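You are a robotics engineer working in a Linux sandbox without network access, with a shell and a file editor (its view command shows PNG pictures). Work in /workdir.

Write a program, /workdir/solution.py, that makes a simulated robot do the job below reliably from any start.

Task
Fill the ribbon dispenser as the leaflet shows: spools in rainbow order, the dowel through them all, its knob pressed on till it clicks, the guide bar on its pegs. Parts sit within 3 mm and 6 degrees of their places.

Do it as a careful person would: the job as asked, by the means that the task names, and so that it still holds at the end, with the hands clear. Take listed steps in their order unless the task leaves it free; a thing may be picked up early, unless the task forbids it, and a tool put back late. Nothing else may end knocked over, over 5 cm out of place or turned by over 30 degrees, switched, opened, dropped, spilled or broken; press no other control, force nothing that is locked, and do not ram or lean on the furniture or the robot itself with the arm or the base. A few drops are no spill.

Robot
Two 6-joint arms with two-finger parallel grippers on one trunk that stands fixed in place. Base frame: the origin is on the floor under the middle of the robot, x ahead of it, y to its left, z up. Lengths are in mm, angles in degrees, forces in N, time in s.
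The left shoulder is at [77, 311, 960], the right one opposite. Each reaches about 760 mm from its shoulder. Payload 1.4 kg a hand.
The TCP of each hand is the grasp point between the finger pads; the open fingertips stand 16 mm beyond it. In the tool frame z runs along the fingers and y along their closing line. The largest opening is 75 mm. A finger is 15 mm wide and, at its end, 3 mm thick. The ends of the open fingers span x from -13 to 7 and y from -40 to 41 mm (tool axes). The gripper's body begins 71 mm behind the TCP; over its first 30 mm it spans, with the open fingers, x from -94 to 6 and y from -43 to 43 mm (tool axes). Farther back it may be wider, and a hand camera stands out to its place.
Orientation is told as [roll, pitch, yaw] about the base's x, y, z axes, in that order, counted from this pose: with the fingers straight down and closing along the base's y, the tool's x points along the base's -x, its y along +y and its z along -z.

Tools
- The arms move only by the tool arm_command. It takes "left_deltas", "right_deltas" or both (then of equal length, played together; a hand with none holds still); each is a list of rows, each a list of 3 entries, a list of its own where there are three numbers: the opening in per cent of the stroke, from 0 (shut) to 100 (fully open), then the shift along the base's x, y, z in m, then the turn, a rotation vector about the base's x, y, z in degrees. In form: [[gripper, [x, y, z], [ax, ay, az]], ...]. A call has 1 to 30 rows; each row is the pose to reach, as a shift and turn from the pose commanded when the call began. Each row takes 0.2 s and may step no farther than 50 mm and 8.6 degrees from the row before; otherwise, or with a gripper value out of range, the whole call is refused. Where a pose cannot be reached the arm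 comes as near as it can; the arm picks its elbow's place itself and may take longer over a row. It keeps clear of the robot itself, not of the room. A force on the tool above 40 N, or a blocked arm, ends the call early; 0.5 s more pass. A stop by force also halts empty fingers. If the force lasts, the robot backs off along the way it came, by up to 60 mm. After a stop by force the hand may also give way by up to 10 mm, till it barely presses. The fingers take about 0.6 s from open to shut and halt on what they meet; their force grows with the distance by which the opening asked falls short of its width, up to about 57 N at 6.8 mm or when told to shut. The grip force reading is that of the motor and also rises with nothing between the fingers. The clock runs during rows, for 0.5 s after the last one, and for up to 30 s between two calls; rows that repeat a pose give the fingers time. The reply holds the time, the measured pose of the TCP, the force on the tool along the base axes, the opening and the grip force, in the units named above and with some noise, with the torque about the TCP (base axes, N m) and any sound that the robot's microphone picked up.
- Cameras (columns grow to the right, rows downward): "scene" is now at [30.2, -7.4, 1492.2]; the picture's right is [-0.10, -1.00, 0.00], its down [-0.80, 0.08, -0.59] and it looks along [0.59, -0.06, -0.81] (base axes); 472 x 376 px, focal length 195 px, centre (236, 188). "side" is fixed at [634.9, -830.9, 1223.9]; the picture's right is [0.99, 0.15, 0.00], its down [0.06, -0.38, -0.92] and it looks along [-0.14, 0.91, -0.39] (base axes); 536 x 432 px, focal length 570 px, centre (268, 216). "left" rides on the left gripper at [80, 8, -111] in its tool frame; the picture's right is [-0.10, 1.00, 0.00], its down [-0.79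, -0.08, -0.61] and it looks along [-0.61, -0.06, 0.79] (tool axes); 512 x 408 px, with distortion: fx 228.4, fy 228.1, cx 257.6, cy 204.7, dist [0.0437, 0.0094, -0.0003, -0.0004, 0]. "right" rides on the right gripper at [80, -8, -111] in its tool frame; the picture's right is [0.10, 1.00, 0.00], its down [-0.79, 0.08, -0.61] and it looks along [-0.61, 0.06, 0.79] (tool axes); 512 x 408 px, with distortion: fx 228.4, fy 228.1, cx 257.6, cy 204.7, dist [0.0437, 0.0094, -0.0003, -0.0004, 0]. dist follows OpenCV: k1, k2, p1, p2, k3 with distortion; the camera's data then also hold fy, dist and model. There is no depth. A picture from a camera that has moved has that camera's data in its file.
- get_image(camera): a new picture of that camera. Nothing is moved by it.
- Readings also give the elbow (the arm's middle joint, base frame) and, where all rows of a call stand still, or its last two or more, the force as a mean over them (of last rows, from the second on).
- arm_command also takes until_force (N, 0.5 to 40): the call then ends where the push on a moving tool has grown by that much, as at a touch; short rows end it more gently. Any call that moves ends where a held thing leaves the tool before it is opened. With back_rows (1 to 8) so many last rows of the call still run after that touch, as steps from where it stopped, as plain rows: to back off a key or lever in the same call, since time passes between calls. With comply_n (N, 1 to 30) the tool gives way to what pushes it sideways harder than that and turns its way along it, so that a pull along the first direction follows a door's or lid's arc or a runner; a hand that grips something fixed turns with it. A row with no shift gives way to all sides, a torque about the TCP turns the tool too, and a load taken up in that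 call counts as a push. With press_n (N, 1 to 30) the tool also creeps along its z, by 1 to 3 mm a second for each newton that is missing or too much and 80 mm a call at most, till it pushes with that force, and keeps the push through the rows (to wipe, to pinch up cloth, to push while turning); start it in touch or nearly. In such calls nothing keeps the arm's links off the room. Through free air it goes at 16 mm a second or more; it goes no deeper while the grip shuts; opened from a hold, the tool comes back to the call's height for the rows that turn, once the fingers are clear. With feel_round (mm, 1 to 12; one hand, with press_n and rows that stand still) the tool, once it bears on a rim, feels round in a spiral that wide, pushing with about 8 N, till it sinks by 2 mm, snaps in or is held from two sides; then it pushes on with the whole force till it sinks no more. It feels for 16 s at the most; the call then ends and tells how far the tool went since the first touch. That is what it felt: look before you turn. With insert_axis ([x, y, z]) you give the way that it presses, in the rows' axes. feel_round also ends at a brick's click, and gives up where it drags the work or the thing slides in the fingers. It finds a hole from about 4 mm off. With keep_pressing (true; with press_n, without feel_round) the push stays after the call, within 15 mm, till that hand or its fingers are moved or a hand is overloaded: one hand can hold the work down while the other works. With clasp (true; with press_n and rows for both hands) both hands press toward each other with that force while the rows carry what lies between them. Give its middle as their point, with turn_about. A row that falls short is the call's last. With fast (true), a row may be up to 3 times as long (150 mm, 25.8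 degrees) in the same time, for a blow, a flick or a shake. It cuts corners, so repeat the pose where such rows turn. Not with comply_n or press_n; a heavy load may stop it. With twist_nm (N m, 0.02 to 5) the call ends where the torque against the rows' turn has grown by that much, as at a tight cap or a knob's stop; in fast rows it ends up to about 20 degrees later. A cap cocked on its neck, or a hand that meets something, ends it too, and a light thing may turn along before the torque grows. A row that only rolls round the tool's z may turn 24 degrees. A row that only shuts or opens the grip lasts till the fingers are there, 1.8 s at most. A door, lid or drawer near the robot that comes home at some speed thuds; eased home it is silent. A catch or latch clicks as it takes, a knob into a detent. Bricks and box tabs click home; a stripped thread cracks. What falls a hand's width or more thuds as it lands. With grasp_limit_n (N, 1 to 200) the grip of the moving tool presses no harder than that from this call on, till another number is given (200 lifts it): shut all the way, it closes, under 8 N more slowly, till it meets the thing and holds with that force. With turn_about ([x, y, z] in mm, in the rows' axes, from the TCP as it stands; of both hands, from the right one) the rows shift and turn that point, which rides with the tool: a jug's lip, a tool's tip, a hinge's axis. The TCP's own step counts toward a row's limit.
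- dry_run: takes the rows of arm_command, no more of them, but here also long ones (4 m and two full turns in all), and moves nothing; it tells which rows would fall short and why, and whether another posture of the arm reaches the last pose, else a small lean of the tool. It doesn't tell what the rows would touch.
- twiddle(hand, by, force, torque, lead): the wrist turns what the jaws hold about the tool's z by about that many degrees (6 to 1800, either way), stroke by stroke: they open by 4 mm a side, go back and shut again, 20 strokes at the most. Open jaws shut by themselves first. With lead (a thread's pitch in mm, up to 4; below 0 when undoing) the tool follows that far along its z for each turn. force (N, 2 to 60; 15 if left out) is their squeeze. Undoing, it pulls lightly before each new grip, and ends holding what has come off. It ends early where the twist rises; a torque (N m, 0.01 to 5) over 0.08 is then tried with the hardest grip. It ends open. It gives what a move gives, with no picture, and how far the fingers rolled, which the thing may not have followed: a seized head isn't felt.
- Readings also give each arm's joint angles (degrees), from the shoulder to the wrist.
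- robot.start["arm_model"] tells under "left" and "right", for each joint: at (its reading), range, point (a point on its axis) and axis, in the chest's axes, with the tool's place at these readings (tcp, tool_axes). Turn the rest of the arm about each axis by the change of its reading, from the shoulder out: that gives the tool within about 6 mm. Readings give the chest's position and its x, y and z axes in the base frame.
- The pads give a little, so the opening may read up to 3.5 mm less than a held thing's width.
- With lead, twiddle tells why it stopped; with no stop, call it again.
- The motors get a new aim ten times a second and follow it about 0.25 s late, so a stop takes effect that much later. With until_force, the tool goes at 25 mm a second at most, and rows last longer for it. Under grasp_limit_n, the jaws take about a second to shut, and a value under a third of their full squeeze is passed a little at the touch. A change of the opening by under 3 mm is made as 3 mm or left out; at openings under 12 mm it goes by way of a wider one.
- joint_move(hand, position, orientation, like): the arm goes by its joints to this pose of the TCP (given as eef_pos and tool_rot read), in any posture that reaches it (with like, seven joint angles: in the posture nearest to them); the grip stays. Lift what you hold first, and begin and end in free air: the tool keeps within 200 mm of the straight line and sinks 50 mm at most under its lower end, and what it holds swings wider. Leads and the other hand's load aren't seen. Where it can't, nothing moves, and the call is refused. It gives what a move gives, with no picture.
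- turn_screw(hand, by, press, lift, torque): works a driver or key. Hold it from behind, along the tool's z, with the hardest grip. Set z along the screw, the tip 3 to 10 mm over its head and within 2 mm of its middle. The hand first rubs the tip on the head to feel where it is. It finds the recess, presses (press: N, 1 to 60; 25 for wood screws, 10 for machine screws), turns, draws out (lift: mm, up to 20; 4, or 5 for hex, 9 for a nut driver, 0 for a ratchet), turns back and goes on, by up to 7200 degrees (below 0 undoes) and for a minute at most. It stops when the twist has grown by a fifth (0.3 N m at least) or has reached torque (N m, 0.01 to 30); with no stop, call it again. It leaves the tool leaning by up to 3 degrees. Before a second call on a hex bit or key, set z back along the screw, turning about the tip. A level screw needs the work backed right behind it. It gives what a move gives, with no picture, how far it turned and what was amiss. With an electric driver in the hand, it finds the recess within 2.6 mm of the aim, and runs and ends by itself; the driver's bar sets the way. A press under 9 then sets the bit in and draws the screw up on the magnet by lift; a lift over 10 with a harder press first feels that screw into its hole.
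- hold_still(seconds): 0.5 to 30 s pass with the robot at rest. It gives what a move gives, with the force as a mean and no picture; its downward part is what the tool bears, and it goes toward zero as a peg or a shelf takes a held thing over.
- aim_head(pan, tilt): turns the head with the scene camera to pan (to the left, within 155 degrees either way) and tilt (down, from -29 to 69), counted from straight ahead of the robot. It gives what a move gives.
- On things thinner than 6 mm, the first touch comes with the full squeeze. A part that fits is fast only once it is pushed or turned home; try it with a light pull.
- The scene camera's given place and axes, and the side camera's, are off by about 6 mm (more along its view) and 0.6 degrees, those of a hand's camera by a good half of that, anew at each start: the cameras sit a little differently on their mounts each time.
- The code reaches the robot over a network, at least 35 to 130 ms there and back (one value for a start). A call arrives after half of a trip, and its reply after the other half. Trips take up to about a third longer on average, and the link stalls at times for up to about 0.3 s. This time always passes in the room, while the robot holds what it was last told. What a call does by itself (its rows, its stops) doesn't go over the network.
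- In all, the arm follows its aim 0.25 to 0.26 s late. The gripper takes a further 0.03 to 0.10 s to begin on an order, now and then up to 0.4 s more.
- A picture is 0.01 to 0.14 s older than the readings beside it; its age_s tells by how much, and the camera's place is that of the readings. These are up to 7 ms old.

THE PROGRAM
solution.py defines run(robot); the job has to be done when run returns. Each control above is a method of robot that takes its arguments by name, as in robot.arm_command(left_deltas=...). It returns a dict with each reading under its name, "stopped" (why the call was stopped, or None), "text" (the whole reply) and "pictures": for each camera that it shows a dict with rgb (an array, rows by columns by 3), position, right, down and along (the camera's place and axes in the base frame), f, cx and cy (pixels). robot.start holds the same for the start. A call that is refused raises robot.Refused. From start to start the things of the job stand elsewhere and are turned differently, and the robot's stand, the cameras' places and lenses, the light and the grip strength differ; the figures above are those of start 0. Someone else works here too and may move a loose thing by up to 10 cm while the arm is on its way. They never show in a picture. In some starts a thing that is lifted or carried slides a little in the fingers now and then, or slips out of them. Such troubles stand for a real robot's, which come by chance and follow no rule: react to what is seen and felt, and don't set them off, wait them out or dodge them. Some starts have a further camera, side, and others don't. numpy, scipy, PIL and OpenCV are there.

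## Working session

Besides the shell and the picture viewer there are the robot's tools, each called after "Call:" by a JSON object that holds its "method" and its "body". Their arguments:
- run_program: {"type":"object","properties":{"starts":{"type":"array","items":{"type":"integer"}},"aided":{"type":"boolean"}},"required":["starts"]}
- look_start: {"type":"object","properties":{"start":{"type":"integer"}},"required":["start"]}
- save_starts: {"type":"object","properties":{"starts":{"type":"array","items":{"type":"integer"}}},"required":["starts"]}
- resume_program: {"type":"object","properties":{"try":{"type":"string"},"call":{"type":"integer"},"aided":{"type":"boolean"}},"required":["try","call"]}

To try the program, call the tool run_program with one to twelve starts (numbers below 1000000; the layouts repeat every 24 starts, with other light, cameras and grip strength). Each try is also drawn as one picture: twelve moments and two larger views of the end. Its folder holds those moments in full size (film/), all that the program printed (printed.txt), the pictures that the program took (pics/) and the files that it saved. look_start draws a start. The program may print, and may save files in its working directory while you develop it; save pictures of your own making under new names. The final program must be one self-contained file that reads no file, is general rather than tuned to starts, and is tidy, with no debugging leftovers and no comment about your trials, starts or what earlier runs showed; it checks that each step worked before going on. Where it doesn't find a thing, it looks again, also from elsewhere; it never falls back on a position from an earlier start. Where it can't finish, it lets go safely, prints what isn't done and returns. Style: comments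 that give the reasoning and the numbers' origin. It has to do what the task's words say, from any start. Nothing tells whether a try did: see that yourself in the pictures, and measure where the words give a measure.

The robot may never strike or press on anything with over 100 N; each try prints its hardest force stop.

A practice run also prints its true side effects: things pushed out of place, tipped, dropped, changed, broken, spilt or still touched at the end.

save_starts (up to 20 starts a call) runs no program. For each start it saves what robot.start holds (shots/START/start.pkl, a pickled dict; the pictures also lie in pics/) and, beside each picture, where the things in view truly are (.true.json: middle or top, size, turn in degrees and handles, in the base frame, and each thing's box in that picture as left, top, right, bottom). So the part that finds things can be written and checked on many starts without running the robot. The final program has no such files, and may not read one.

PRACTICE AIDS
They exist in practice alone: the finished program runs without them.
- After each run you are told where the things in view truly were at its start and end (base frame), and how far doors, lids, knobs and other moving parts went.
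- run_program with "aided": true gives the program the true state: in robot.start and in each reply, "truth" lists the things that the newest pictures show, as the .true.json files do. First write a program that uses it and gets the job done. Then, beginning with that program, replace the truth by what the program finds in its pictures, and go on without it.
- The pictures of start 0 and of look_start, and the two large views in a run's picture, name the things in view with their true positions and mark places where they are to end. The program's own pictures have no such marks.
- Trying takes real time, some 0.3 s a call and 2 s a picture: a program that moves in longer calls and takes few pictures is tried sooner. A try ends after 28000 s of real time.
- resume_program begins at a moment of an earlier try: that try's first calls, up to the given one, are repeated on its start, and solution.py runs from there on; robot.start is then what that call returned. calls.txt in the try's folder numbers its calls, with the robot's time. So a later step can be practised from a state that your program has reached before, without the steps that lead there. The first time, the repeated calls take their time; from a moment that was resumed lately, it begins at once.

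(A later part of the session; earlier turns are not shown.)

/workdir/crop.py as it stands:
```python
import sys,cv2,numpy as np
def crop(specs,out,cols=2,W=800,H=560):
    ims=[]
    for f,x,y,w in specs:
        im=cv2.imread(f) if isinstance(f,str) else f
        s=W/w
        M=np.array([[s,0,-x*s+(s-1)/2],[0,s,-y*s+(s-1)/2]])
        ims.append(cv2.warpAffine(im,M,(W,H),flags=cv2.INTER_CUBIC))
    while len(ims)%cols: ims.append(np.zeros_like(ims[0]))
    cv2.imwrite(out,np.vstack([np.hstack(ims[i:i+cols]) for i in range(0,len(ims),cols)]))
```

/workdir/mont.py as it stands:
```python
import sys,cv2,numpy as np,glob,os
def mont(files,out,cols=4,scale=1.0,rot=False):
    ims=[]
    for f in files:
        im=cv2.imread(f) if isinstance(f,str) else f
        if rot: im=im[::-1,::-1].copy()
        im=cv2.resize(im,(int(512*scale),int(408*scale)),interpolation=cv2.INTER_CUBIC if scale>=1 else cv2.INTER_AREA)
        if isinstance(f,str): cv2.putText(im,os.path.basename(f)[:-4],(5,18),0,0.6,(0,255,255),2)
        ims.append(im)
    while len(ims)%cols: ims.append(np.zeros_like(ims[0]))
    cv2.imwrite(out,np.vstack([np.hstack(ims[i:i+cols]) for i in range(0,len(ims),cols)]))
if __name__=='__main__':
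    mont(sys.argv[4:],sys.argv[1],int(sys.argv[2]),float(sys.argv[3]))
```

```bash
cd /workdir; cat s/a_base.py; cat s/b_shapes.py
```

```text
"""Fill the ribbon dispenser: six spools, the dowel, its knob and the guide bar.

The arms' readings are off by millimetres and degrees, while the fits are about a millimetre wide.
So the program matches solid models of the parts to the hand cameras' pictures, and one Kalman
filter holds the places of the parts together with the errors of both arms. Every move is planned
in that filter's frame, and every step is looked at before the next begins.

Lengths are in mm and angles in degrees; a pose is a 4 x 4 matrix, and most functions take stacks.
"""
import copy
import functools
import itertools

import cv2
import numpy as np
from scipy.linalg import expm, logm
from scipy.spatial import ConvexHull
from scipy.spatial.transform import Rotation

X, Y, Z = np.eye(3)
TABLE_Z = 740.0


class Failed(Exception):
    """A step did not work; the message says what was seen or felt."""


# ---------------------------------------------------------------------------------------- poses

def norm(v):
    return np.linalg.norm(v, axis=-1)


def unit(v):
    return np.asarray(v, float) / (norm(v)[..., None] + 1e-12)


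def pose(rotation=np.eye(3), place=(0, 0, 0)):
    place = np.asarray(place, float)
    T = np.zeros(np.broadcast_shapes(rotation.shape[:-2], place.shape[:-1]) + (4, 4))
    T[..., :3, :3], T[..., :3, 3], T[..., 3, 3] = rotation, place, 1
    return T


def shift(place):
    return pose(place=place)


def turn(vector, place=(0, 0, 0)):
    """The pose of a rotation vector."""
    vector = np.asarray(vector, float)
    matrix = Rotation.from_rotvec(vector.reshape(-1, 3), degrees=True).as_matrix()
    return pose(matrix.reshape(vector.shape + (3,)), place)


def turns(axis, angles):
    return turn(np.multiply.outer(np.asarray(angles, float), axis))


def turn_of(T):
    vector = Rotation.from_matrix(T[..., :3, :3].reshape(-1, 3, 3)).as_rotvec(degrees=True)
    return vector.reshape(T.shape[:-2] + (3,))


def twist(six):
    """The pose of six numbers: a shift and a rotation vector."""
    return turn(six[..., 3:], six[..., :3])


def twist_of(T):
    return np.concatenate([T[..., :3, 3], turn_of(T)], -1)


def inv(T):
    back = np.swapaxes(T[..., :3, :3], -1, -2)
    return pose(back, -(back @ T[..., :3, 3:])[..., 0])


def apply(T, points):
    points = np.asarray(points, float)
    if points.ndim == 1:
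        return T[..., :3, :3] @ points + T[..., :3, 3]
    return points @ np.swapaxes(T[..., :3, :3], -1, -2) + T[..., None, :3, 3]


def moved(T, by):
    """T shifted along the axes of the frame that it is given in."""
    return shift(by) @ T


def line(start, end, count):
    """Poses on the straight way from one pose to another."""
    return start @ twist(np.linspace(0, 1, count)[:, None] * twist_of(inv(start) @ end))


def arc(start, end, count):
    """Poses on the way from one pose to another about a fixed pivot."""
    motion = logm(inv(start) @ end).real
    return start @ np.array([expm(share * motion) for share in np.linspace(0, 1, count)])


def angle(a, b):
    return np.degrees(np.arccos(np.clip((unit(a) * unit(b)).sum(-1), -1, 1)))


# ----------------------------------------------------------------------------------------- arms
# The chain of robot.start["arm_model"] with all joints at zero, without its idle third joint.

SIDE = {'left': 1.0, 'right': -1.0}
OTHER = {'left': 'right', 'right': 'left'}
FOOT = {hand: np.array([60, 300 * side, 960]) for hand, side in SIDE.items()}
JOINT_POINTS = np.array([[0, 0, 0], [20, 0, 0], [20, 0, 264], [-40, 0, 509], [-40, 0, 583], [-40, 0, 583.0]])
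WRIST = np.array([-44, 0, -166.3])  # where the last two axes meet, in the tool frame
LOW = np.array([-148, -88, 16, -88, 2, -118.0])  # below 16 degrees the elbow is stretched straight
HIGH = np.array([173, 118, 175, 88, 178, 118.0])
FINGERS_DOWN = pose(np.diag([-1.0, 1.0, -1.0]))
# The hand cameras' given places and axes (right, down, along), in the tool frame.
LENS = {hand: turn(5.6 * side * Z, [80.3, 8 * side, -111.1]) @ turn(-37.75 * Y) @ turn(90 * Z) for hand, side in SIDE.items()}
# Friction holds each joint so many degrees behind its command (measured by moving to and fro).
LAG = np.array([0.22, 0.38, 0.25, 0.22, 0.3, 0.22])
# A joint's torque for each degree that it is held off its command (N m), from the readings under a push.
STIFFNESS = np.radians([80, 80, 80, 10, 10, 10])


def joint_axes(hand):
    return np.array([-SIDE[hand] * Z, Y, Y, Y, -SIDE[hand] * X, Y])


def links(hand, q):
    """How far each of the six links has moved from its place at zero."""
    steps = turn(q[..., None] * joint_axes(hand))
    points = FOOT[hand] + JOINT_POINTS
    steps[..., :3, 3] = points - (steps[..., :3, :3] @ points[..., None])[..., 0]
    return np.stack(list(itertools.accumulate(np.moveaxis(steps, -3, 0), np.matmul)), -3)


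def tool_at(hand, q):
    at_zero = turn(SIDE[hand] * 90 * X, FOOT[hand] + JOINT_POINTS[5]) @ shift(-WRIST)
    return links(hand, q)[..., 5, :, :] @ at_zero


def joint_places(hand, moves):
    return (moves[..., :3, :3] @ (FOOT[hand] + JOINT_POINTS)[..., None])[..., 0] + moves[..., :3, 3]


def joints_at(hand, T):
    """The joint angles for a pose, elbow up. Beyond its reach the elbow falls below its range."""
    side, x, z = SIDE[hand], T[..., :3, 0], T[..., :3, 2]
    wrist = apply(T, WRIST) - FOOT[hand]
    out = unit(wrist * [1, 1, 0])
    pitch = np.arctan2((z * out).sum(-1), z[..., 2]) % (2 * np.pi)
    far, high = (wrist * out).sum(-1) - 20 - 74 * np.sin(pitch), wrist[..., 2] - 74 * np.cos(pitch)
    upper, fore, crook, span = 264.0, np.hypot(245, 60), np.arctan2(60, 245), np.hypot(far, high)
    elbow = np.arccos(np.clip((span ** 2 - upper ** 2 - fore ** 2) / (2 * upper * fore), -1, 1))
    shoulder = np.arctan2(far, high) - np.arctan2(fore * np.sin(elbow), upper + fore * np.cos(elbow))
    unrolled = out * np.cos(pitch)[..., None] - Z * np.sin(pitch)[..., None]
    q = np.degrees(np.stack([
        -side * np.arctan2(out[..., 1], out[..., 0]), shoulder, elbow + crook, pitch - shoulder - elbow - crook,
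        np.arccos(np.clip(-side * (z * np.cross(Z, out)).sum(-1), -1, 1)),
        -side * np.arctan2((np.cross(unrolled, x) * z).sum(-1), (unrolled * x).sum(-1))], -1))
    q[..., 2] -= np.maximum(span - upper - fore, 0)
    return q


def leeway(q):
    """Degrees to the nearest joint limit. The elbow's count a third: near the stretch they are worth
    little reach. The wrist's last two axes fall in line at the ends of the fifth joint's range."""
    return (np.minimum(q - LOW, HIGH - q) * [1, 1, 0.33, 1, 0.5, 1]).min(-1)


def torques(hand, moves, point, force):
    """The torque on each joint (N m) of a force at a point."""
    axes = (moves[..., :3, :3] @ joint_axes(hand)[..., None])[..., 0]
    return (np.cross(point[..., None, :] - joint_places(hand, moves), force / 1000) * axes).sum(-1)


def joint_loads(hand, q):
    """Gravity's torque on each joint, from rough masses at the elbow, the wrist and the gripper."""
    moves = links(hand, q)
    places = joint_places(hand, moves)
    gripper = apply(moves[..., 5, :, :], FOOT[hand] + JOINT_POINTS[5] + [9, -66 * SIDE[hand], 0])
    return sum(torques(hand, moves, place, -9.81 * kg * Z) * (np.arange(6) < joints)
               for place, kg, joints in ((places[..., 2, :], 1.3, 2), (places[..., 3, :], 1.15, 3), (gripper, 0.9, 6)))


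# --------------------------------------------------------------------------------------- shapes
# A paint is known by its chroma (see chroma()), which shade and highlights change little.

RAINBOW = ['red', 'orange', 'yellow', 'green', 'blue', 'purple']
PAINTS = {'table': (0.1, 0.03), 'white': (0.035, 0), 'hole': (0.04, 0), 'black': (0.04, 0), 'wood': (0.2, 0.025),
          'teak': (0.26, -0.03), 'beech': (0.185, 0.035), 'teal': (-0.23, 0.245), 'pink': (0.19, -0.275),
          'red': (0.38, -0.32), 'orange': (0.41, -0.1), 'yellow': (0.37, 0.175), 'green': (0.07, 0.38),
          'blue': (-0.28, -0.1), 'purple': (-0.08, -0.245)}
PAINT = {name: i for i, name in enumerate(PAINTS)}
CHROMA = np.array(list(PAINTS.values()))


class Solid:
    """A convex body: what lies behind some planes and, if it has a round, within a cylinder."""

    def __init__(self, paint, planes, corners, round_=None):
        self.paint, self.planes, self.round = PAINT[paint], planes, round_
        self.middle = corners.mean(0)
        self.size = norm(corners - self.middle).max()

    def depth(self, eye, rays):
        """How far each ray goes before it enters; infinite where it misses."""
        slope = rays @ self.planes[:, :3].T
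        at = -(self.planes[:, :3] @ eye + self.planes[:, 3]) / np.where(slope == 0, 1e-12, slope)
        enter, leave = np.where(slope < 0, at, -np.inf).max(1), np.where(slope >= 0, at, np.inf).min(1)
        if self.round:
            across, centre, radius = self.round
            start, way = (eye - centre) * across, rays * across
            square = (way ** 2).sum(1) + 1e-12
            nearest = -(way @ start) / square
            half = np.sqrt(np.maximum(nearest ** 2 - (start @ start - radius ** 2) / square, 0))
            enter, leave = np.maximum(enter, nearest - half), np.minimum(leave, nearest + half)
        return np.where((enter < leave) & (enter > 0), enter, np.inf)

    def distance(self, points):
        """Negative inside; beyond a corner it tells less than the true distance, which is the safe side."""
        distance = (points @ self.planes[:, :3].T + self.planes[:, 3]).max(-1)
        if self.round:
            across, centre, radius = self.round
            distance = np.maximum(distance, norm((points - centre) * across) - radius)
        return distance


class Shape:
    """Solids, and points every 3 mm on the edges that a picture may show."""

    def __init__(self):
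        self.solids = []
        self.edges = np.zeros((0, 4, 3))  # point, direction, the normals of the two faces
        self.spines = np.zeros((0, 7))  # point on a cylinder's axis, the axis, the radius
        self.corners = np.zeros((0, 3))

    def skin(self):
        """Points on the surface, one in each cube of 7 mm."""
        sides = [self.spines[:, :3] + self.spines[:, 6:] * np.cross(self.spines[:, 3:6], way) for way in (Y, -Y, Z, -Z)]
        points = np.vstack([self.edges[:, 0], *sides])
        points = points[self.distance(points) > -0.1]
        return points[np.unique(points // 7, axis=0, return_index=True)[1]]

    def hull(self, paint, corners):
        corners = np.array(corners, float)
        hull = ConvexHull(corners)
        self.solids.append(Solid(paint, np.unique(hull.equations.round(6), axis=0), corners))
        self.corners = np.vstack([self.corners, corners])
        for i, k in np.ndindex(hull.neighbors.shape):
            j = hull.neighbors[i, k]
            one, two = hull.equations[[i, j], :3]
            if i < j and one @ two < 0.99:
                a, b = corners[np.delete(hull.simplices[i], k)]
                self.add_edges([(a + (b - a) * t, unit(b - a), one, two) for t in self.spaced(norm(b - a))])
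        return self

    def box(self, paint, x, y, z):
        return self.hull(paint, list(itertools.product(x, y, z)))

    def cylinder(self, paint, radius, ends, centre=(0, 0, 0), axis=X):
        centre, across = np.array(centre, float), np.roll(axis, 1)
        outward = turns(axis, 360 * self.spaced(max(2 * np.pi * radius, 36)))[:, :3, :3] @ across
        low, high = sorted(ends)
        rims = np.vstack([centre + radius * outward + end * axis for end in (low, high)])
        planes = np.array([[*axis, -high - centre @ axis], [*-axis, low + centre @ axis]])
        self.solids.append(Solid(paint, planes, rims, (1 - axis, centre, radius)))
        self.corners = np.vstack([self.corners, rims[::2]])
        for end, face in ((low, -axis), (high, axis)):
            self.add_edges([(centre + radius * out + end * axis, np.cross(axis, out), out, face) for out in outward])
        if high - low > 3:
            spine = [[*centre + (low + (high - low) * t) * axis, *axis, radius] for t in self.spaced(high - low)]
            self.spines = np.vstack([self.spines, spine])
        return self

    def trough(self, paint, half_length, inner, outer, middle, floor):
        """Two rails along x whose slopes run from the inner (y, z) up to the outer one."""
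        for side in (-1, 1):
            profile = [inner, outer, (inner[0], floor), (outer[0], floor)]
            self.hull(paint, [(x, middle + side * y, z) for x in (-half_length, half_length) for y, z in profile])
        return self

    def add_edges(self, edges):
        self.edges = np.concatenate([self.edges, edges])

    @staticmethod
    def spaced(length):
        count = max(1, round(length / 3))
        return (np.arange(count) + 0.5) / count

    def outline(self, eye):
        """Points and directions on the edges that face an eye, and on the cylinders' silhouettes."""
        facing = (self.edges[:, 2:] * unit(eye - self.edges[:, :1])).sum(-1).max(1) > 0.03
        centre, axis, radius = np.split(self.spines, [3, 6], axis=1)
        sight = eye - centre
        sight -= axis * (sight * axis).sum(1, keepdims=True)
        cos = np.minimum(radius / (norm(sight)[:, None] + 1e-9), 1)
        near, aside = centre + radius * cos * unit(sight), radius * np.sqrt(1 - cos ** 2) * np.cross(axis, unit(sight))
        return (np.vstack([self.edges[facing, 0], near + aside, near - aside]),
                np.vstack([self.edges[facing, 1], axis, axis]))

    def distance(self, points, within=40.0):
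        """Each point's distance from the shape, or `within` where it is more than that."""
        result = np.zeros(points.shape[:-1]) + within
        low, high = self.corners.min(0), self.corners.max(0)
        near = (np.abs(points - (low + high) / 2) - (high - low) / 2).max(-1) < within
        if near.any():
            points = points[near]
            result[near] = np.min([result[near]] + [solid.distance(points) for solid in self.solids], 0)
        return result


def cast(eye, rays, scene):
    """The depth, paint and owner's name of what each ray meets; scene maps names to (shape, pose)."""
    depth = (TABLE_Z - eye[2]) / np.minimum(rays[:, 2], -1e-3)
    paint, owner = np.zeros(len(rays), int), np.full(len(rays), 'table', object)
    mean = unit(rays.mean(0))
    spread = angle(rays, mean).max()
    for name, (shape, T) in scene.items():
        start, ways = apply(inv(T), eye), rays @ T[:3, :3]
        for solid in shape.solids:
            sight = solid.middle - start
            far = norm(sight)
            if far > solid.size and angle(sight, mean @ T[:3, :3]) > spread + np.degrees(np.arcsin(solid.size / far)):
                continue
            near = np.flatnonzero(far ** 2 - (ways @ sight) ** 2 < solid.size ** 2)
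            reached = solid.depth(start, ways[near])
            first = reached < depth[near]
            depth[near[first]], paint[near[first]], owner[near[first]] = reached[first], solid.paint, name
    return depth, paint, owner


# The kit's sizes were measured in close pictures from many sides. The cradle's frame lies on the
# table under its middle; x runs along the dowel to the viewer's right, y away from the pegs.
# Spools, dowel and knob have their axes along x; the dowel's origin is the middle of its head.
BORE = np.array([0, 11, 37.2])  # the line through the holes of the cradle's two end plates
PLATE = (82, 92)  # inner and outer face of an end plate
DOWEL_TIP = -206.0


def cradle_shape():
    shape = Shape().box('white', (-92, 92), (-45, 45), (0, 8)).trough('wood', 82, (9.9, 9.8), (22.8, 20), 11, 8)
    for side in (-1, 1):
        faces = side * np.array(PLATE)
        shape.box('white', faces, (-19, 41), (8, BORE[2])).cylinder('white', 30, faces, BORE)
        shape.cylinder('hole', 5.35, faces + side * np.array([-0.05, 0.05]), BORE)
        shape.cylinder('wood', 3, (8, 17.7), (70 * side, -35, 0), Z)
    for x in range(-56, 57, 28):
        ridge = [(-2, 8), (2, 8), (2, 26.2), (0, 28.6), (-2, 26.2)]
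        shape.hull('wood', [(x + dx, y, z) for y in (-9, 31) for dx, z in ridge])
    return shape


def spool_shape(colour):
    shape = Shape().cylinder(colour, 26, (-9.55, 9.55))
    for side in (-1, 1):
        shape.cylinder('white', 27, (side * 9.55, side * 11.1))
        for layer, (paint, radius) in enumerate([(colour, 20.65), ('white', 12.1), (colour, 7.1)], 1):
            shape.cylinder(paint, radius, (side * 11.1, side * (11.1 + 0.02 * layer)))
    return shape


def head_shape():
    """The knob and the dowel's head: 22 across, 20 long, with broken edges."""
    return Shape().cylinder('teal', 11, (-9, 9)).cylinder('teal', 10, (-9.9, 9.9))


def bar_shape():
    shape = Shape().box('pink', (-92, 92), (-8, 8), (-10, 10))
    for x in range(-70, 71, 28):
        shape.box('white', (x - 9.1, x + 9.1), (-5.1, 5.1), (9.98, 10.05))
    return shape


def rest_shape():
    """The dowel's rest, in the frame of the dowel that lies on it."""
    shape = Shape().box('teak', (-166, -36), (-16, 16), (-19, -14))
    for x, side in itertools.product((-161, -41), (-1, 1)):
        profile = [(0, -14), (16, -14), (16, 2.6), (8, 2.6), (0, -5.4)]
        shape.hull('teak', [(x + dx, side * y, z) for dx in (-5, 5) for y, z in profile])
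    return shape


SHAPES = {'cradle': cradle_shape(), **{colour: spool_shape(colour) for colour in RAINBOW}, 'bar': bar_shape(),
          'dowel': head_shape().cylinder('beech', 4.6, (-194, -9.9)).cylinder('beech', 3.55, (DOWEL_TIP, -194)),
          'knob': head_shape().cylinder('hole', 3.5, (9.9, 9.95))}
# What a part first lies in, in that part's frame: a spool's share of its holder, the dowel's rest.
HOLDER = Shape().box('wood', (-26, 26), (-26, 26), (-34, -31)).trough('wood', 26, (6.8, -31), (22.4, -16), 0, -32)
BEDS = {**{colour: HOLDER for colour in RAINBOW}, 'dowel': rest_shape()}
PLATFORM = Shape().box('black', (-90, 162), (-440, 440), (797, 860))  # the slab that carries the arms

# Where the leaflet puts each part, in the cradle's frame. A spool lies 0.8 mm below the plates' holes.
HOMES = {**{colour: shift(BORE + [28 * i - 70, 0, -0.8]) for i, colour in enumerate(RAINBOW)},
         'dowel': shift(BORE + 102 * X), 'knob': shift(BORE - 102 * X), 'bar': shift([0, -35, 18])}

# A finger is a wedge. At each z of the tool: its back edge, its front edge (x) and its thickness.
FINGER = np.array([[16, -7, 2, 2.0], [9, -13, 6.5, 3], [0, -19.5, 6.5, 4.5], [-20, -32, 6.5, 9], [-46, -52, 6.5, 21],
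                   [-68, -92, 6.5, 21]])
# Its outline as the hand's own camera sees it: x, y beyond the inner face, z.
FINGER_OUTLINE = np.array([[-44.2, 0, -40], [-31.6, 0, -20], [-19.3, 0, 0], [-10.3, 0, 10], [-7, 0.3, 15.6], [2, 1.2, 18.3],
                           [6.5, 1.7, 10], [6.5, 3.2, 0], [6.5, 7.7, -20], [6.5, 19.7, -46]])
STROKE = 75.0


@functools.lru_cache(maxsize=100)
def gripper_shape(opening):
    shape = Shape().box('black', (-94, 8), (-45, 45), (-101, -68)).cylinder('black', 32, (-200, -101), (-44, 0, 0), Z)
    for side, levels in itertools.product((-1, 1), zip(FINGER, FINGER[1:])):
        shape.hull('black', [(x, side * (opening / 2 + y), z) for z, back, front, thick in levels
                             for x in (back, front) for y in (0, thick)])
    return shape.box('black', (-20, 98), (-22, 22), (-150, -112))


@functools.lru_cache(maxsize=100)
def gripper_balls(opening):
    """Points with radii (the fourth column) that cover the gripper, closest at the fingertips."""
    balls = []
    for z in (16, 12, 8, 3, -3, -10, -20, -32, -46, -66):
        back, front, thick = (np.interp(-z, -FINGER[:, 0], FINGER[:, i]) for i in (1, 2, 3))
        for x in np.linspace(back, front, 3 if z > 5 else 4):
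            balls += [(x, side * (opening / 2 + y), z, 0) for side in (-1, 1) for y in (0, thick)]
    balls += [(x, y, -80, 16) for x in (-80, -56, -32, -8) for y in (-30, 0, 30)]
    balls += [(-44, 0, z, 40) for z in (-115, -166)] + [(x, 0, -135, 10) for x in (10, 35, 60)]
    return np.array(balls + [(86, 0, -122, 28)])
```

```bash
cd /workdir; cat v.py; cat core.py | head -80; ls runs/014_start2 runs/014_start2/film | head -60
```

```text
"""v.py run look,look,... [cols] [scale] : overlays of the logged looks"""
from core import *
def looks(run): return pickle.load(open(glob.glob(f'runs/{run}*/looks.pkl')[0],'rb'))
def load(L,when='after'):
    w=World.__new__(World); vars(w).update(copy.deepcopy(L[when]))
    p=Picture(L['hand'],dict(rgb=cv2.imdecode(L['png'],1),f=1,cx=0,cy=0)); p.matrix,p.dist=L['matrix'],L['dist']
    return w,p
def overlay(L,S=2,when='after'):
    w,p=load(L,when); w.develop(p); return draw(w,p,S,False)
if __name__=='__main__':
    LL=looks(sys.argv[1]); ims=[]
    for k in sys.argv[2].split(','):
        raw=k.endswith('r'); k=int(k.rstrip('r'))
        im=cv2.resize(cv2.imdecode(LL[k]['png'],1)[...,::-1],None,fx=2,fy=2,interpolation=cv2.INTER_CUBIC) if raw else overlay(LL[k])
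        if len(sys.argv)>5:
            x,y,s=map(int,sys.argv[5].split(',')); im=cv2.resize(im[2*y:2*y+int(1.6*s),2*x:2*x+2*s],(1024,816),interpolation=cv2.INTER_CUBIC)
        im=np.ascontiguousarray(im); cv2.putText(im,str(k),(8,36),0,1.2,(0,255,255),2); ims.append(im)
    mont(ims,'pics/g.png',int(sys.argv[3]) if len(sys.argv)>3 else 2,float(sys.argv[4]) if len(sys.argv)>4 else 1.5)
import sys,pickle,json,time,glob,os
for f in sorted(glob.glob('/workdir/s/[a-y]_*.py')): exec(compile(open(f).read(),f,'exec'))
np.set_printoptions(precision=2,suppress=True,linewidth=190)
from mont import mont
from crop import crop
def Tof(r,h): return pose(Rotation.from_euler('xyz', r[h + '_tool_rot'], degrees=True).as_matrix(), r[h + '_eef_pos'])@FINGERS_DOWN
def draw(w,p,S=2,blind=True):
    im=np.clip(p.rgb,0,255).astype(np.uint8)[...,::-1].copy()
    if blind:
        e=cv2.morphologyEx(p.blind,cv2.MORPH_GRADIENT,np.ones((2,2)))>0; im[e]=(255,0,255)
    im=cv2.resize(im,None,fx=S,fy=S,interpolation=cv2.INTER_CUBIC); cam=w.camera(p.hand); sc=w.scene()
    for n in w.parts:
        pts=w.probes(p,n,cam,sc)[0]
        if len(pts):
            for u in p.project(apply(inv(cam)@sc[n][1],pts)): cv2.circle(im,tuple(np.round((u*S+(S-1)/2)*8).astype(int)),7,(0,255,0),-1,cv2.LINE_AA,3)
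    return im
NAMES={'dispenser cradle':'cradle','guide bar':'bar','end knob':'knob','spool dowel':'dowel',**{c+' satin spool':c for c in RAINBOW}}
def middle(w,n):
    return apply(w.pose(n),{'cradle':[0,0,33.5],'dowel':[-98,0,0]}.get(n,[0,0,0]))
def pics(run):
    """yields (hand, data, readings{hand:q}, openings) for each picture of a log"""
    log=pickle.load(open(f'runs/{run}/log.pkl','rb')); last=log[0][2]
    truth={NAMES[t['name']]:t for _,_,r in log for t in r.get('truth',[]) if t['name'] in NAMES}
    out=[(h,last['pictures'][h],last) for h in SIDE]
    for n,kw,r in log:
        if 'left_eef_pos' in r: last=r
        if n=='get_image' and kw['camera'] in SIDE: out.append((kw['camera'],r['pictures'][kw['camera']],last))
    return out,truth
def feed(w,r):
    for h in SIDE:
        q=joints_at(h,Tof(r,h)); w.arm_moved(h,q,np.clip(w.way[h]+(q-w.q[h])/0.5,-1,1)); w.opening[h]=r[h+'_opening']
RUNS=['009_start%d'%i for i in (1,2,3,4,5,6,8,9,16,19)]
DEBUG=lambda *a:None
def truth_world(P,tr):
    w=World({h:Tof(P[0][2],h) for h in SIDE})
    for n,t in tr.items():
        c=np.array(t['centre']); yaw=t['yaw']
        if n=='cradle': T=turn(yaw*Z,[*c[:2],740])
        elif n=='bar': T=turn(yaw*Z,c)
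        elif n=='knob': T=turn(90*Y,c)
        elif n=='dowel': continue
        else:
            a,b=('green','red') if n in('green','red','purple') else ('blue','yellow')
            d=np.array(tr[a]['centre'])-tr[b]['centre']; T=turn(np.degrees(np.arctan2(d[1],d[0]))*Z,c)
        w.put(n,'table',T,along(T,spread([0.5,0.5,0.3],[.3,.3,1])))
        if n in RAINBOW: w.bedded.add(n)
    return w
def layout_world(s):
    tr=pickle.load(open('/workdir/layouts.pkl','rb'))[s]; r=pickle.load(open(f'/workdir/shots/{s}/start.pkl','rb'))
    tr={n:t for n,t in tr.items() if n in SHAPES}
    if 'orange' not in tr: tr['orange']={'centre':2*np.array(tr['blue']['centre'])-tr['yellow']['centre'],'yaw':0}
    w=truth_world([(0,0,r)],tr); T=turn((tr['dowel']['yaw']-27)*Z,tr['dowel']['centre'])@shift(98*X); w.put('dowel','table',T,spread(1,1)); w.bedded.add('dowel')
    room=Room(w)
    for n in w.parts: room.widen(apply(w.pose(n),SHAPES[n].corners))
    room.widen(apply(w.pose('cradle'),[[340,11,37],[-150,11,37]]))
    return w,room
def full(s,done=7):
    w,room=layout_world(s)
    for n in w.parts: room.admit(n)
    for n in STEPS[:done]: w.put(n,'cradle',w.pose('cradle')@HOMES[n],spread(.5,.5))
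    return w,room
def culprit(room,hand,T,opening,ignore=()):
    w=room.world; c,r=room.balls(hand,T[None],opening,None); c=c[0]
    g={n:(sh.distance(apply(inv(P),c),80)-r).min() for n,(sh,P) in w.scene().items() if n not in (hand,*ignore)}
    g['table']=(c[:,2]-r-TABLE_Z).min(); g['walls']=(-(c@room.walls[:,:3].T+room.walls[:,3]).max(-1)-r+20).min()
    return ' '.join('%s %.0f'%(n,v) for n,v in sorted(g.items(),key=lambda a:a[1])[:3])
runs/014_start2:
calls.txt
cp_end.pkl
cp_spools.pkl
film
film.png
log.pkl
log.txt
looks.pkl
moves.pkl
pics
printed.txt
solution.py

runs/014_start2/film:
00_0s.png
01_36s.png
02_75s.png
03_99s.png
04_155s.png
05_194s.png
06_283s.png
07_354s.png
08_490s.png
09_607s.png
10_790s.png
11_852s.png
```

```bash
cd /workdir; cat s/d_world.py
```

```text
# ---------------------------------------------------------------------------------------- world

# The ways in which a part can lie: a turn from its own frame, its middle's height over the table,
# how unsure that height and its tilt are, and the headings worth trying.
LIES = {'cradle': [((0, 0, 0), 0, 0.05, 0.02, range(0, 360, 30))],
        'spool': [((0, 0, 0), 34, 0.7, 0.7, range(0, 180, 30)), ((0, 0, 0), 29, 4, 3, range(0, 180, 30)), ((0, 90, 0), 11.1, 2, 3, [0])],
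        'bar': [((0, 0, 0), 10, 0.2, 0.2, range(0, 180, 20)), ((90, 0, 0), 8, 0.5, 0.5, range(0, 360, 20))],
        'dowel': [((0, 0, 0), 19, 1.5, 0.5, range(0, 360, 15)), ((0, -2, 0), 11, 1.5, 1, range(0, 360, 15))],
        'knob': [((0, 90, 0), 10, 0.3, 0.5, [0]), ((0, -90, 0), 10, 0.3, 0.5, [0]), ((0, 0, 0), 11, 0.5, 1, range(0, 360, 45))]}
# The paint that gives a part away, and the least and most of it (mm2) that one view shows.
MARKS = {'cradle': ('white', 1200, 22000), 'bar': ('pink', 600, 7000), 'dowel': ('teal', 120, 900), 'knob': ('teal', 120, 900),
         **{colour: (colour, 250, 3500) for colour in RAINBOW}}
# An arm's errors, with the spread expected of each. The task gives 2 to 6 degrees for the whole arm
# and some 3 mm for a camera, more along its view. Sag is in degrees per N m; the slack of a joint
# follows its last direction ('slack') or its load ('hang'); 'drift' is what is left at one posture.
ARM_ERRORS = {'offset': [2.5] * 6, 'foot': [5, 5, 5, 0.7, 0.7, 0.01], 'sag': [0.01, 0.08, 0.3, 0.6, 1, 1],
              'slack': [0.15, 0.05, 0.08, 0.08, 0.1, 0.1], 'hang': [0.01, 0.01, 0.05, 0.15, 0.15, 0.15],
              'mount': [2, 2, 5, 0.5, 0.5, 0.5], 'drift': [0.08] * 6}


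def kind(name):
    return 'spool' if name in RAINBOW else name


def spread(mm, degrees):
    return np.diag(np.r_[np.broadcast_to(mm, 3), np.broadcast_to(degrees, 3)] ** 2.0)


def along(T, covariance):
    """A pose's covariance, from the base's axes to its own."""
    axes = np.kron(np.eye(2), T[:3, :3])
    return axes.T @ covariance @ axes


class Sighting:
    """A part's pose in a camera's frame, the information that the picture holds on it (in the part's
    own axes), the share of its edges that were found, and how many were looked for."""

    def __init__(self, place, information, pull, share, count):
        self.place, self.information, self.pull, self.share, self.count = place, information, pull, share, count


class World:
    """A Kalman filter over both arms' errors and the poses of all parts."""

    def __init__(self, tools):
        blocks = [(hand, error) for hand in SIDE for error in ARM_ERRORS] + list(SHAPES)
        self.at = {block: slice(6 * i, 6 * i + 6) for i, block in enumerate(blocks)}
        self.x = np.zeros(6 * len(blocks))
        self.P = np.diag(np.r_[np.ravel(list(ARM_ERRORS.values()) * 2), np.zeros(6 * len(SHAPES))] ** 2)
        self.q = {hand: joints_at(hand, tools[hand]) for hand in SIDE}
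        self.way = {hand: np.zeros(6) for hand in SIDE}  # which way each joint last went, -1 to 1
        self.opening = {hand: STROKE for hand in SIDE}
        self.casts = {hand: [] for hand in SIDE}
        self.parts = {}  # name: (what it rides on: 'table', 'cradle' or a hand, its pose there before corrections)
        self.beds = {}  # name: the pose of its holder or rest, once the part has left it
        self.bedded = set()
        self.misses = dict.fromkeys(SHAPES, 0)  # pictures in a row that should have shown the part and did not
        self.random = np.random.default_rng(0)

    # Where things are.

    def joint_errors(self, hand, q, way, x):
        offset, sag, slack, hang, drift = (x[..., self.at[hand, name]] for name in ('offset', 'sag', 'slack', 'hang', 'drift'))
        loads = joint_loads(hand, q)
        return offset + sag * loads + slack * way + hang * np.tanh(loads / 0.05) + drift

    def foot(self, hand, x):
        return shift(FOOT[hand]) @ twist(x[..., self.at[hand, 'foot']]) @ shift(-FOOT[hand])

    def tool(self, hand, x=None, q=None):
        """Where the tool truly is, now or at the readings q."""
        x, q = self.x if x is None else x, self.q[hand] if q is None else q
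        return self.foot(hand, x) @ tool_at(hand, q + self.joint_errors(hand, q, self.way[hand], x))

    def readings_for(self, hand, T, way=0):
        """The joint readings at which the tool truly has the pose T."""
        q = true = joints_at(hand, inv(self.foot(hand, self.x)) @ T)
        for _ in range(2):
            q = true - self.joint_errors(hand, q, way, self.x)
        return q

    def lens(self, hand, x=None):
        """The camera's pose in the tool's frame."""
        return LENS[hand] @ twist((self.x if x is None else x)[..., self.at[hand, 'mount']])

    def camera(self, hand, x=None):
        return self.tool(hand, x) @ self.lens(hand, x)

    def pose(self, name, x=None):
        if name == 'table':
            return np.eye(4)
        if name in SIDE:
            return self.tool(name, x)
        carrier, place = self.parts[name]
        return self.pose(carrier, x) @ place @ twist((self.x if x is None else x)[..., self.at[name]])

    def between(self, one, two):
        return inv(self.pose(one)) @ self.pose(two)

    def carrier(self, name):
        return self.parts[name][0] if name in self.parts else None

    def load(self, hand):
        return next((name for name in self.parts if self.carrier(name) == hand), None)

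    def gripper(self, hand):
        return gripper_shape(round(self.opening[hand]))

    def scene(self):
        scene = {name: (SHAPES[name], self.pose(name)) for name in self.parts if self.knows(name)}
        scene.update({name + ' bed': (BEDS[name], T) for name, T in self.beds.items()})
        scene.update({name + ' bed': (BEDS[name], self.pose(name)) for name in self.bedded})
        scene.update({hand: (self.gripper(hand), self.tool(hand)) for hand in SIDE}, platform=(PLATFORM, np.eye(4)))
        return scene

    # What happens to them.

    def put(self, name, carrier, T, covariance):
        """From now on the part rides on the carrier, and starts from the pose T (base frame)."""
        if name in self.bedded and carrier != 'table':
            self.beds[name] = self.pose(name)
        self.bedded.discard(name)
        at = self.at[name]
        self.x[at], self.P[at], self.P[:, at] = 0, 0, 0
        self.parts[name], self.misses[name] = (carrier, inv(self.pose(carrier)) @ T), 0
        self.add_doubt(name, covariance)

    def add_doubt(self, name, covariance):
        # A round part's turn about its own axis can't be seen and doesn't matter.
        free = np.array([1, 1, 1, name in ('cradle', 'bar'), 1, 1], float)
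        self.P[self.at[name], self.at[name]] += covariance * np.outer(free, free)

    def nudge(self, name, mm, degrees):
        """The part may have moved by so much; on the table or between two pads it can only slide and spin."""
        if self.carrier(name) == 'table':
            self.add_doubt(name, along(self.pose(name), spread([mm, mm, 0], [0, 0, degrees])))
        elif self.carrier(name) in SIDE:
            self.add_doubt(name, along(self.parts[name][1], spread([mm, mm / 20, mm], [degrees / 20, degrees, degrees / 20])))
        else:
            self.add_doubt(name, spread(mm, degrees))

    def knows(self, name):
        return name in self.parts and self.misses[name] < 2

    def lose(self, name):
        """The part is not where it was thought to be. That place is kept as a hint for the search."""
        if name != 'cradle':
            self.put(name, 'table', self.pose(name), spread(30, 30))
        self.misses[name] = 2

    def arm_moved(self, hand, q, way):
        """What was learnt of the drift fades as the joints go on: half of it in some 10 degrees."""
        at, kept = self.at[hand, 'drift'], np.exp(-norm(q - self.q[hand]) / 30 - np.abs(way - self.way[hand]) / 8)
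        self.x[at] *= kept
        self.P[at] *= kept[:, None]
        self.P[:, at] *= kept
        self.P[at, at] += np.diag((1 - kept ** 2) * np.square(ARM_ERRORS['drift']))
        self.q[hand], self.way[hand] = q, way

    # Learning from a picture.

    def linearise(self, place):
        """A pose that is given as a function of the state, and how the state moves it along its own axes."""
        places = place(self.x + np.vstack([np.zeros_like(self.x), 1e-4 * np.eye(len(self.x))]))
        return places[0], twist_of(inv(places[0]) @ places[1:]).T / 1e-4

    def doubt(self, place):
        """The covariance of the position of such a pose."""
        J = self.linearise(place)[1][:3]
        return J @ self.P @ J.T

    def pin(self, place, within):
        """Learns that such a pose lies at the origin, to within so many mm along each axis."""
        now, J = self.linearise(place)
        J = now[:3, :3] @ J[:3]
        gain = self.P @ J.T @ np.linalg.inv(J @ self.P @ J.T + np.diag(np.square(within)))
        kept = np.eye(len(self.x)) - gain @ J
        self.x, self.P = self.x - gain @ now[:3, 3], kept @ self.P @ kept.T + gain * np.square(within) @ gain.T

    def in_camera(self, hand, name):
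        return self.linearise(lambda x: inv(self.camera(hand, x)) @ self.pose(name, x))

    def learn(self, hand, name, sighting):
        """The iterated Kalman update. Returns the new state and covariance, and the surprise (chi square)."""
        before, place = self.x, sighting.place
        # However many edges agree, the model and the lens are only good to this much.
        far, size = norm(place[:3, 3]), np.ptp(SHAPES[name].corners, axis=0).max() if name in SHAPES else 75
        floor, ray = spread(0.1 + 0.0005 * far, (5 + 0.03 * far) / size), np.r_[unit(inv(place)[:3, 3]), 0, 0, 0]
        capped = np.linalg.inv(np.eye(6) + sighting.information @ (floor + np.outer(ray, ray) * (0.2 * far / size) ** 2))
        information, pull = capped @ sighting.information, capped @ sighting.pull
        for _ in range(4):
            now, J = self.in_camera(hand, name)
            off = twist_of(inv(place) @ now) + J @ (before - self.x)
            gain = np.linalg.inv(np.eye(6) + information @ J @ self.P @ J.T)
            force = pull + information @ off
            change = self.P @ J.T @ gain @ force
            settled, self.x = np.abs(before - change - self.x).max() < 0.05, before - change
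            if settled:
                break
        surprise = force @ np.linalg.solve(information + 1e-3 * np.eye(6), gain @ force)
        covariance = self.P - self.P @ J.T @ gain @ information @ J @ self.P
        after, self.x = self.x, before
        return after, (covariance + covariance.T) / 2, surprise

    def fit(self, picture, place, prior, points, targets, normals, width, biases):
        """Moves a pose, within its prior (mean, covariance), till its edge points lie on their targets.
        Each column of `biases` is an error that the edges may share, in pixels."""
        mean, stiffness = prior[0], np.linalg.inv(prior[1] + 1e-6 * np.eye(6))
        for last in (False, False, False, True):
            offs = [((picture.project(apply(place, points + d)) - targets) * normals).sum(1) for d in (0, *0.01 * np.eye(3))]
            slope = (np.transpose(offs[1:]) - offs[0][:, None]) / 0.01
            rows = np.c_[slope, np.radians(np.cross(points, slope))]
            weight = 1 / (1 + (offs[0] / width) ** 2) / 0.4 ** 2  # an edge is found to 0.4 pixels
            shared = biases.T * weight
            weighted = rows.T * weight - (shared @ rows).T @ np.linalg.solve(shared @ biases + np.eye(len(shared)), shared)
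            information, pull = weighted @ rows, weighted @ offs[0]
            if last:
                return place, information, pull, offs[0]
            place = place @ twist(-np.linalg.solve(information + stiffness, pull + stiffness @ twist_of(inv(mean) @ place)))

    def scene_as_if(self, hand, name, place):
        """The camera's pose and the scene, with the state bent as little as puts the part at that place."""
        before = self.x
        self.x = self.learn(hand, name, Sighting(place, 1e4 * np.eye(6), np.zeros(6), 0, 0))[0]
        camera, scene = self.camera(hand), self.scene()
        self.x = before
        scene[name] = (SHAPES[name], camera @ place)
        return camera, scene

    def probes(self, picture, name, camera, scene):
        """The part's edge points that the picture should show between two different paints: the points,
        their directions, the two paints, and for a silhouette the side on which the part ends."""
        place = inv(camera) @ scene[name][1]
        points, directions = SHAPES[name].outline(inv(place)[:3, 3])
        uv, normal = picture.across(apply(place, points), directions @ place[:3, :3].T)
        # Edges on the table are left out: the shadow there makes a part look larger.
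        keep = np.flatnonzero(picture.sees(apply(place, points)) & (apply(scene[name][1], points)[:, 2] > TABLE_Z + 2))
        keep = keep[np.unique(np.c_[uv[keep] // 2, np.abs(normal[keep, 0]) > 0.7], axis=0, return_index=True)[1]]
        points, directions, uv, normal = points[keep], directions[keep], uv[keep], normal[keep]
        if not len(keep):
            return points, directions, keep, keep, keep
        rays = picture.rays(np.vstack([uv + pixels * normal for pixels in (-1.6, -0.4, 0.4, 1.6)])) @ camera[:3, :3].T
        depth, paint, owner = (values.reshape(4, -1) for values in cast(camera[:3, 3], rays, scene))
        steps = norm(np.diff(CHROMA[paint], axis=0))
        keep = (steps[[0, 2]].max(0) < 0.35 * steps[1]) & (paint != PAINT['black']).all(0)
        keep &= (depth[1:3].min(0) > norm(apply(place, points)) - 4) & (owner[1:3] == name).any(0)
        outward = np.where((owner[1] != owner[2]), np.where(owner[1] == name, 1, -1), np.trunc(np.clip((depth[2] - depth[1]) / 4, -1, 1)))
        return points[keep], directions[keep], paint[1, keep], paint[2, keep], outward[keep]

    def sight(self, picture, name, place, prior):
        """Fits the part's edges, starting from a place that is right to a few pixels."""
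        for reach in (4, 2):
            points, directions, before, after, outward = self.probes(picture, name, *self.scene_as_if(picture.hand, name, place))
            if len(points) < 10:
                return Sighting(place, np.zeros((6, 6)), np.zeros(6), 0, len(points))
            # A strong colour bleeds into a weak one and a bright part into its ground, by some 0.2 pixels;
            # and the part may be 0.1 mm stouter or slimmer than its model.
            biases = np.c_[0.2 * np.sign(norm(CHROMA[before]) - norm(CHROMA[after])), 0.15 * outward,
                           0.1 * outward * picture.matrix[0, 0] / apply(place, points)[:, 2]]
            for reach in (reach, reach - 0.5):
                uv, normal = picture.across(apply(place, points), directions @ place[:3, :3].T)
                offset, found = picture.paint_edges(uv, normal, before, after, reach)
                place, information, pull, offs = self.fit(picture, place, prior, points[found], (uv + offset[:, None] * normal)[found],
                                                          normal[found], reach / 3, biases[found])
        return Sighting(place, information, pull, (np.abs(offs) < 0.9).sum() / len(points), len(points))

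    def match_colours(self, picture, name, place, covariance, scene, rounds=(400, 150, 150, 100)):
        """Draws places from a prior, ever nearer to those where the part's colours and the mat around it
        fit the picture. Returns the best place and its misfit."""
        camera = scene[name][1] @ inv(place)
        box = picture.project(apply(place, SHAPES[name].corners))
        pitch = max(1.0, np.sqrt(np.prod(np.minimum(np.ptp(box, axis=0), 300) + 12) / 2000))
        uv = picture.grid(pitch, box.min(0) - 6, box.max(0) + 6)
        if uv.size < 50:
            return place, 1
        rays = picture.rays(uv)
        depth, paint, owner = cast(camera[:3, 3], rays @ camera[:3, :3].T, {key: scene[key] for key in scene if key not in SIDE})
        own = np.isin(owner, [key for key in scene if name in (key, self.carrier(key))])
        near = cv2.dilate(own.reshape(uv.shape[:2]).astype(np.uint8), np.ones((2 * int(4 / pitch) + 3,) * 2)).ravel() > 0
        if own.sum() < 10:
            return place, 1
        depth = np.where(own, depth, np.median(depth[own]))
        # The lens blurs neighbouring paints into each other, so there the colour is less certain.
        crisp = CHROMA[paint].reshape(*uv.shape[:2], 2)
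        mixed, squares = (cv2.GaussianBlur(values, (0, 0), max(1.1 / pitch, 0.5)).reshape(-1, 2) for values in (crisp, crisp ** 2))
        room = 0.4 * np.sqrt(np.abs(squares - mixed ** 2).sum(1))
        groups = [own & (paint == p) for p in np.unique(paint[own])] + [near & ~own]
        picked = np.concatenate([self.random.choice(np.flatnonzero(group), int(np.clip(250 * group.sum() / near.sum(), 10, 70)))
                                 for group in groups if group.sum() > 3])
        points = apply(inv(place), rays[picked] * depth[picked, None])
        root, best, width = np.linalg.cholesky(covariance + 1e-6 * np.eye(6)), np.zeros((1, 6)), 1.2
        for count in rounds:
            draws = np.vstack([best, best[self.random.integers(len(best), size=count)] + width * self.random.normal(size=(count, 6))])
            misfit = picture.misfit(picture.project(apply(place @ twist(draws @ root.T), points)), mixed[picked], room[picked]).mean(1)
            order = np.argsort(misfit + 0.002 * norm(draws) ** 2)
            best, width = draws[order[:6]], width / 2.7
        return place @ twist(root @ best[0]), misfit[order[0]]

    def expected(self, hand, name):
        """The part's place in the camera's frame and its covariance, with room for a nudge."""
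        place, J = self.in_camera(hand, name)
        return place, J @ self.P @ J.T + spread(0.5, 60 / np.ptp(SHAPES[name].corners, axis=0).max())

    def accept(self, hand, name, sighting):
        x, P, surprise = self.learn(hand, name, sighting)
        if surprise > 25:
            self.nudge(name, 3, 3)
            x, P, surprise = self.learn(hand, name, sighting)
        self.x, self.P = x, P

    def follow(self, picture, name):
        """Looks for a part about where it should be."""
        place, covariance = prior = self.expected(picture.hand, name)
        corners = SHAPES[name].corners
        if picture.sees(apply(place, corners)).sum() < 3 or norm(place[:3, 3]) > 750:
            return Sighting(place, None, None, 0, 0)
        draws = twist(self.random.multivariate_normal(np.zeros(6), covariance, 20))
        if np.median(norm(picture.project(apply(place @ draws, corners)) - picture.project(apply(place, corners)))) > 2.5:
            place = self.match_colours(picture, name, place, covariance, self.scene())[0]
        return self.sight(picture, name, place, prior)

    def fork(self):
        world = copy.copy(self)
        for field in ('x', 'P', 'q', 'opening', 'parts', 'beds', 'bedded', 'misses'):
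            setattr(world, field, getattr(self, field).copy())
        return world

    def follow_further(self, picture, name, poor):
        """The part fits poorly where it should be. Has it been pushed, or has it slid in the fingers?"""
        world = self.fork()
        world.nudge(name, 6, 8)
        sighting = world.follow(picture, name)
        if sighting.count < 14 or sighting.share <= max(poor.share + 0.12, 0.5):
            return poor
        self.P = world.P
        return sighting

    def suppose(self, name, lie, T):
        """A copy of the world in which the part lies in that way, near T or anywhere else on the table."""
        world = self.fork()
        mm, degrees = LIES[kind(name)][lie][2:4]
        world.put(name, 'table', T, along(T, spread([150, 150, mm], [degrees, degrees, 30])))
        if lie == 0 and name in BEDS and name not in self.beds:
            world.bedded.add(name)
        return world

    def guesses(self, picture, name, lies):
        """The part laid on each patch of its paint, in each way: misfit, lie, place and its covariance."""
        (paint, least, most), camera = MARKS[name], self.camera(picture.hand)
        own = [name, *([name + ' bed'] if name in self.bedded else [])]
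        others = {key: value for key, value in self.scene().items() if key not in own and self.carrier(key) != name}
        for middle, area in zip(*picture.blobs(paint)):
            sight = picture.rays(middle)[0]
            ray = camera[:3, :3] @ sight
            far = (TABLE_Z + 20 - camera[2, 3]) / min(ray[2], -1e-3)
            if not (0 < far < 650 and ray[2] < -0.35 and least < area * (far / picture.matrix[0, 0]) ** 2 * sight[2] ** 3 < most):
                continue
            rays = picture.rays(middle + 3 * np.array([[0, 0], [1, 1], [1, -1], [-1, 1], [-1, -1]])) @ camera[:3, :3].T
            _, seen, owner = cast(camera[:3, 3], rays, others)
            if ((seen == PAINT[paint]) & (owner != 'knob')).sum() > 2 or area < 20:
                continue
            for lie in lies:
                rotation, height, _, _, headings = LIES[kind(name)][lie]
                where = camera[:3, 3] + ray * (TABLE_Z + max(height, 10) - camera[2, 3]) / ray[2]
                T = turn(rotation, [*where[:2], TABLE_Z + height])
                world = self.suppose(name, lie, T)
                near = {key: value for key, value in others.items() if norm(value[1][:3, 3] - where) < 90 and key != 'knob'}
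                group = {key: (shape, inv(T) @ place) for key, (shape, place) in world.scene().items() if key not in others}
                # What the patch tells: the part is about on its ray, and has about the heading tried.
                spin = np.outer(Z, Z) / (0.6 * (headings[-1] - headings[len(headings) - 2]) + 0.1) ** 2
                told = np.block([[(np.eye(3) - np.outer(ray, ray)) / {'cradle': 25, 'bar': 20, 'spool': 9}.get(kind(name), 3) ** 2, 0 * spin], [0 * spin, spin]])
                doubt = np.linalg.inv(np.linalg.inv(along(inv(T), world.expected(picture.hand, name)[1])) + told)
                for heading in headings:
                    T = pose(turn(heading * Z)[:3, :3] @ turn(rotation)[:3, :3], T[:3, 3])
                    scene = {key: (shape, T @ place) for key, (shape, place) in group.items()}
                    place, misfit = self.match_colours(picture, name, inv(camera) @ T, along(T, doubt), {**near, **scene}, (80, 40))
                    yield misfit + 0.03 * lie, lie, T, place, along(T, doubt)

    def discover(self, picture, name, lies):
        """Looks for a part anywhere on the table."""
        best, score = None, 0.6
        for misfit, lie, T, place, doubt in sorted(self.guesses(picture, name, lies), key=lambda guess: guess[0])[:3]:
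            if misfit > 0.6:
                break
            world = self.suppose(name, lie, T)
            for share in (0.5, 0.1):
                scene = world.scene_as_if(picture.hand, name, place)[1]
                place, misfit = self.match_colours(picture, name, place, share * doubt, scene, (150, 100, 80))
            sighting = world.sight(picture, name, place, world.expected(picture.hand, name))
            if misfit < 0.33 and sighting.count >= {'knob': 14, 'spool': 25}.get(kind(name), 50) and sighting.share > 0.6 and sighting.share + 0.4 - misfit > score:
                best, score = (world, sighting), sighting.share + 0.4 - misfit
        if best:
            vars(self).update(vars(best[0]))
            self.accept(picture.hand, name, best[1])
            # From afar the dowel's head passes for the knob.
            if name == 'dowel' and self.knows('knob') and norm(self.between('dowel', 'knob')[:3, 3]) < 20:
                self.lose('knob')
        return bool(best)

    def fit_fingers(self, picture):
        """The outline of the open fingers tells how the camera sits on the hand."""
        a, b = FINGER_OUTLINE[:-1], FINGER_OUTLINE[1:]
        points = np.vstack([a + (b - a) * t for t in (0.2, 0.5, 0.8)]) + self.opening[picture.hand] / 2 * Y
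        points, directions = np.vstack([points, points * [1, -1, 1]]), np.tile(unit(b - a), (3, 1))
        directions = np.vstack([directions, directions * [-1, 1, -1]])
        place, J = self.in_camera(picture.hand, picture.hand)
        prior = place, J @ self.P @ J.T + spread(0.3, 0.2)
        for reach in (10, 6, 3, 2):
            uv, normal = picture.across(apply(place, points), directions @ place[:3, :3].T)
            offset, found = picture.finger_edges(uv, normal, reach)
            place, information, pull, offs = self.fit(picture, place, prior, points[found], (uv + offset[:, None] * normal)[found],
                                                      normal[found], reach / 3, np.zeros((found.sum(), 1)))
        if (np.abs(offs) < 0.9).sum() > 0.75 * len(points):
            # The outline's own errors are the same in every picture, so each counts for little.
            self.x, self.P, _ = self.learn(picture.hand, picture.hand, Sighting(place, information / 4, pull / 4, 1, len(offs)))
            return True
        return False

    def develop(self, picture):
        """Marks what the gripper hides, and takes the camera's colour cast from its black."""
        hand, uv = picture.hand, picture.grid(3)
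        lens = self.lens(hand)
        seen = cast(lens[:3, 3] + 2000 * Z, picture.rays(uv) @ lens[:3, :3].T, {hand: (self.gripper(hand), shift(2000 * Z))})[2]
        gripper = (seen == hand).reshape(uv.shape[:2]).astype(np.uint8)
        inner, outer = (change(gripper, np.ones((size, size))).repeat(3, 0).repeat(3, 1)[:picture.size[1], :picture.size[0]] > 0
                        for change, size in ((cv2.erode, 3), (cv2.dilate, 9)))
        black = np.median(picture.rgb[inner], 0) + 0.5
        self.casts[hand].append(black / black.mean())
        picture.balance(GRIPPER_TINT / np.mean(self.casts[hand], 0), black.mean(), inner, outer)

    def study(self, picture, wanted=()):
        """Learns all that a picture shows, and returns the names of the parts that it was sure of.
        Those that are wanted are also looked for in the ways in which a fallen part may lie."""
        hand, seen = picture.hand, set()
        if not self.load(hand) and self.opening[hand] > 30:
            self.fit_fingers(picture)
        self.develop(picture)
        for name in filter(self.knows, SHAPES):
            self.nudge(name, 0.05, 0.03)
            sighting = self.follow(picture, name)
            if sighting.count >= 14 and sighting.share < 0.7 and (name in wanted or self.carrier(name) in SIDE):
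                sighting = self.follow_further(picture, name, sighting)
            if sighting.count >= 14 and sighting.share > 0.5:
                self.accept(hand, name, sighting)
                self.misses[name] = 0
                seen.add(name)
            elif sighting.count >= 25 and sighting.share < 0.35 and self.carrier(name) == 'table':
                self.misses[name] += 1
        for name in SHAPES:
            if name not in seen and (name in wanted or self.misses[name] or name not in self.parts):
                if self.discover(picture, name, range(len(LIES[kind(name)]) if name in wanted else 1)):
                    seen.add(name)
        return seen
```

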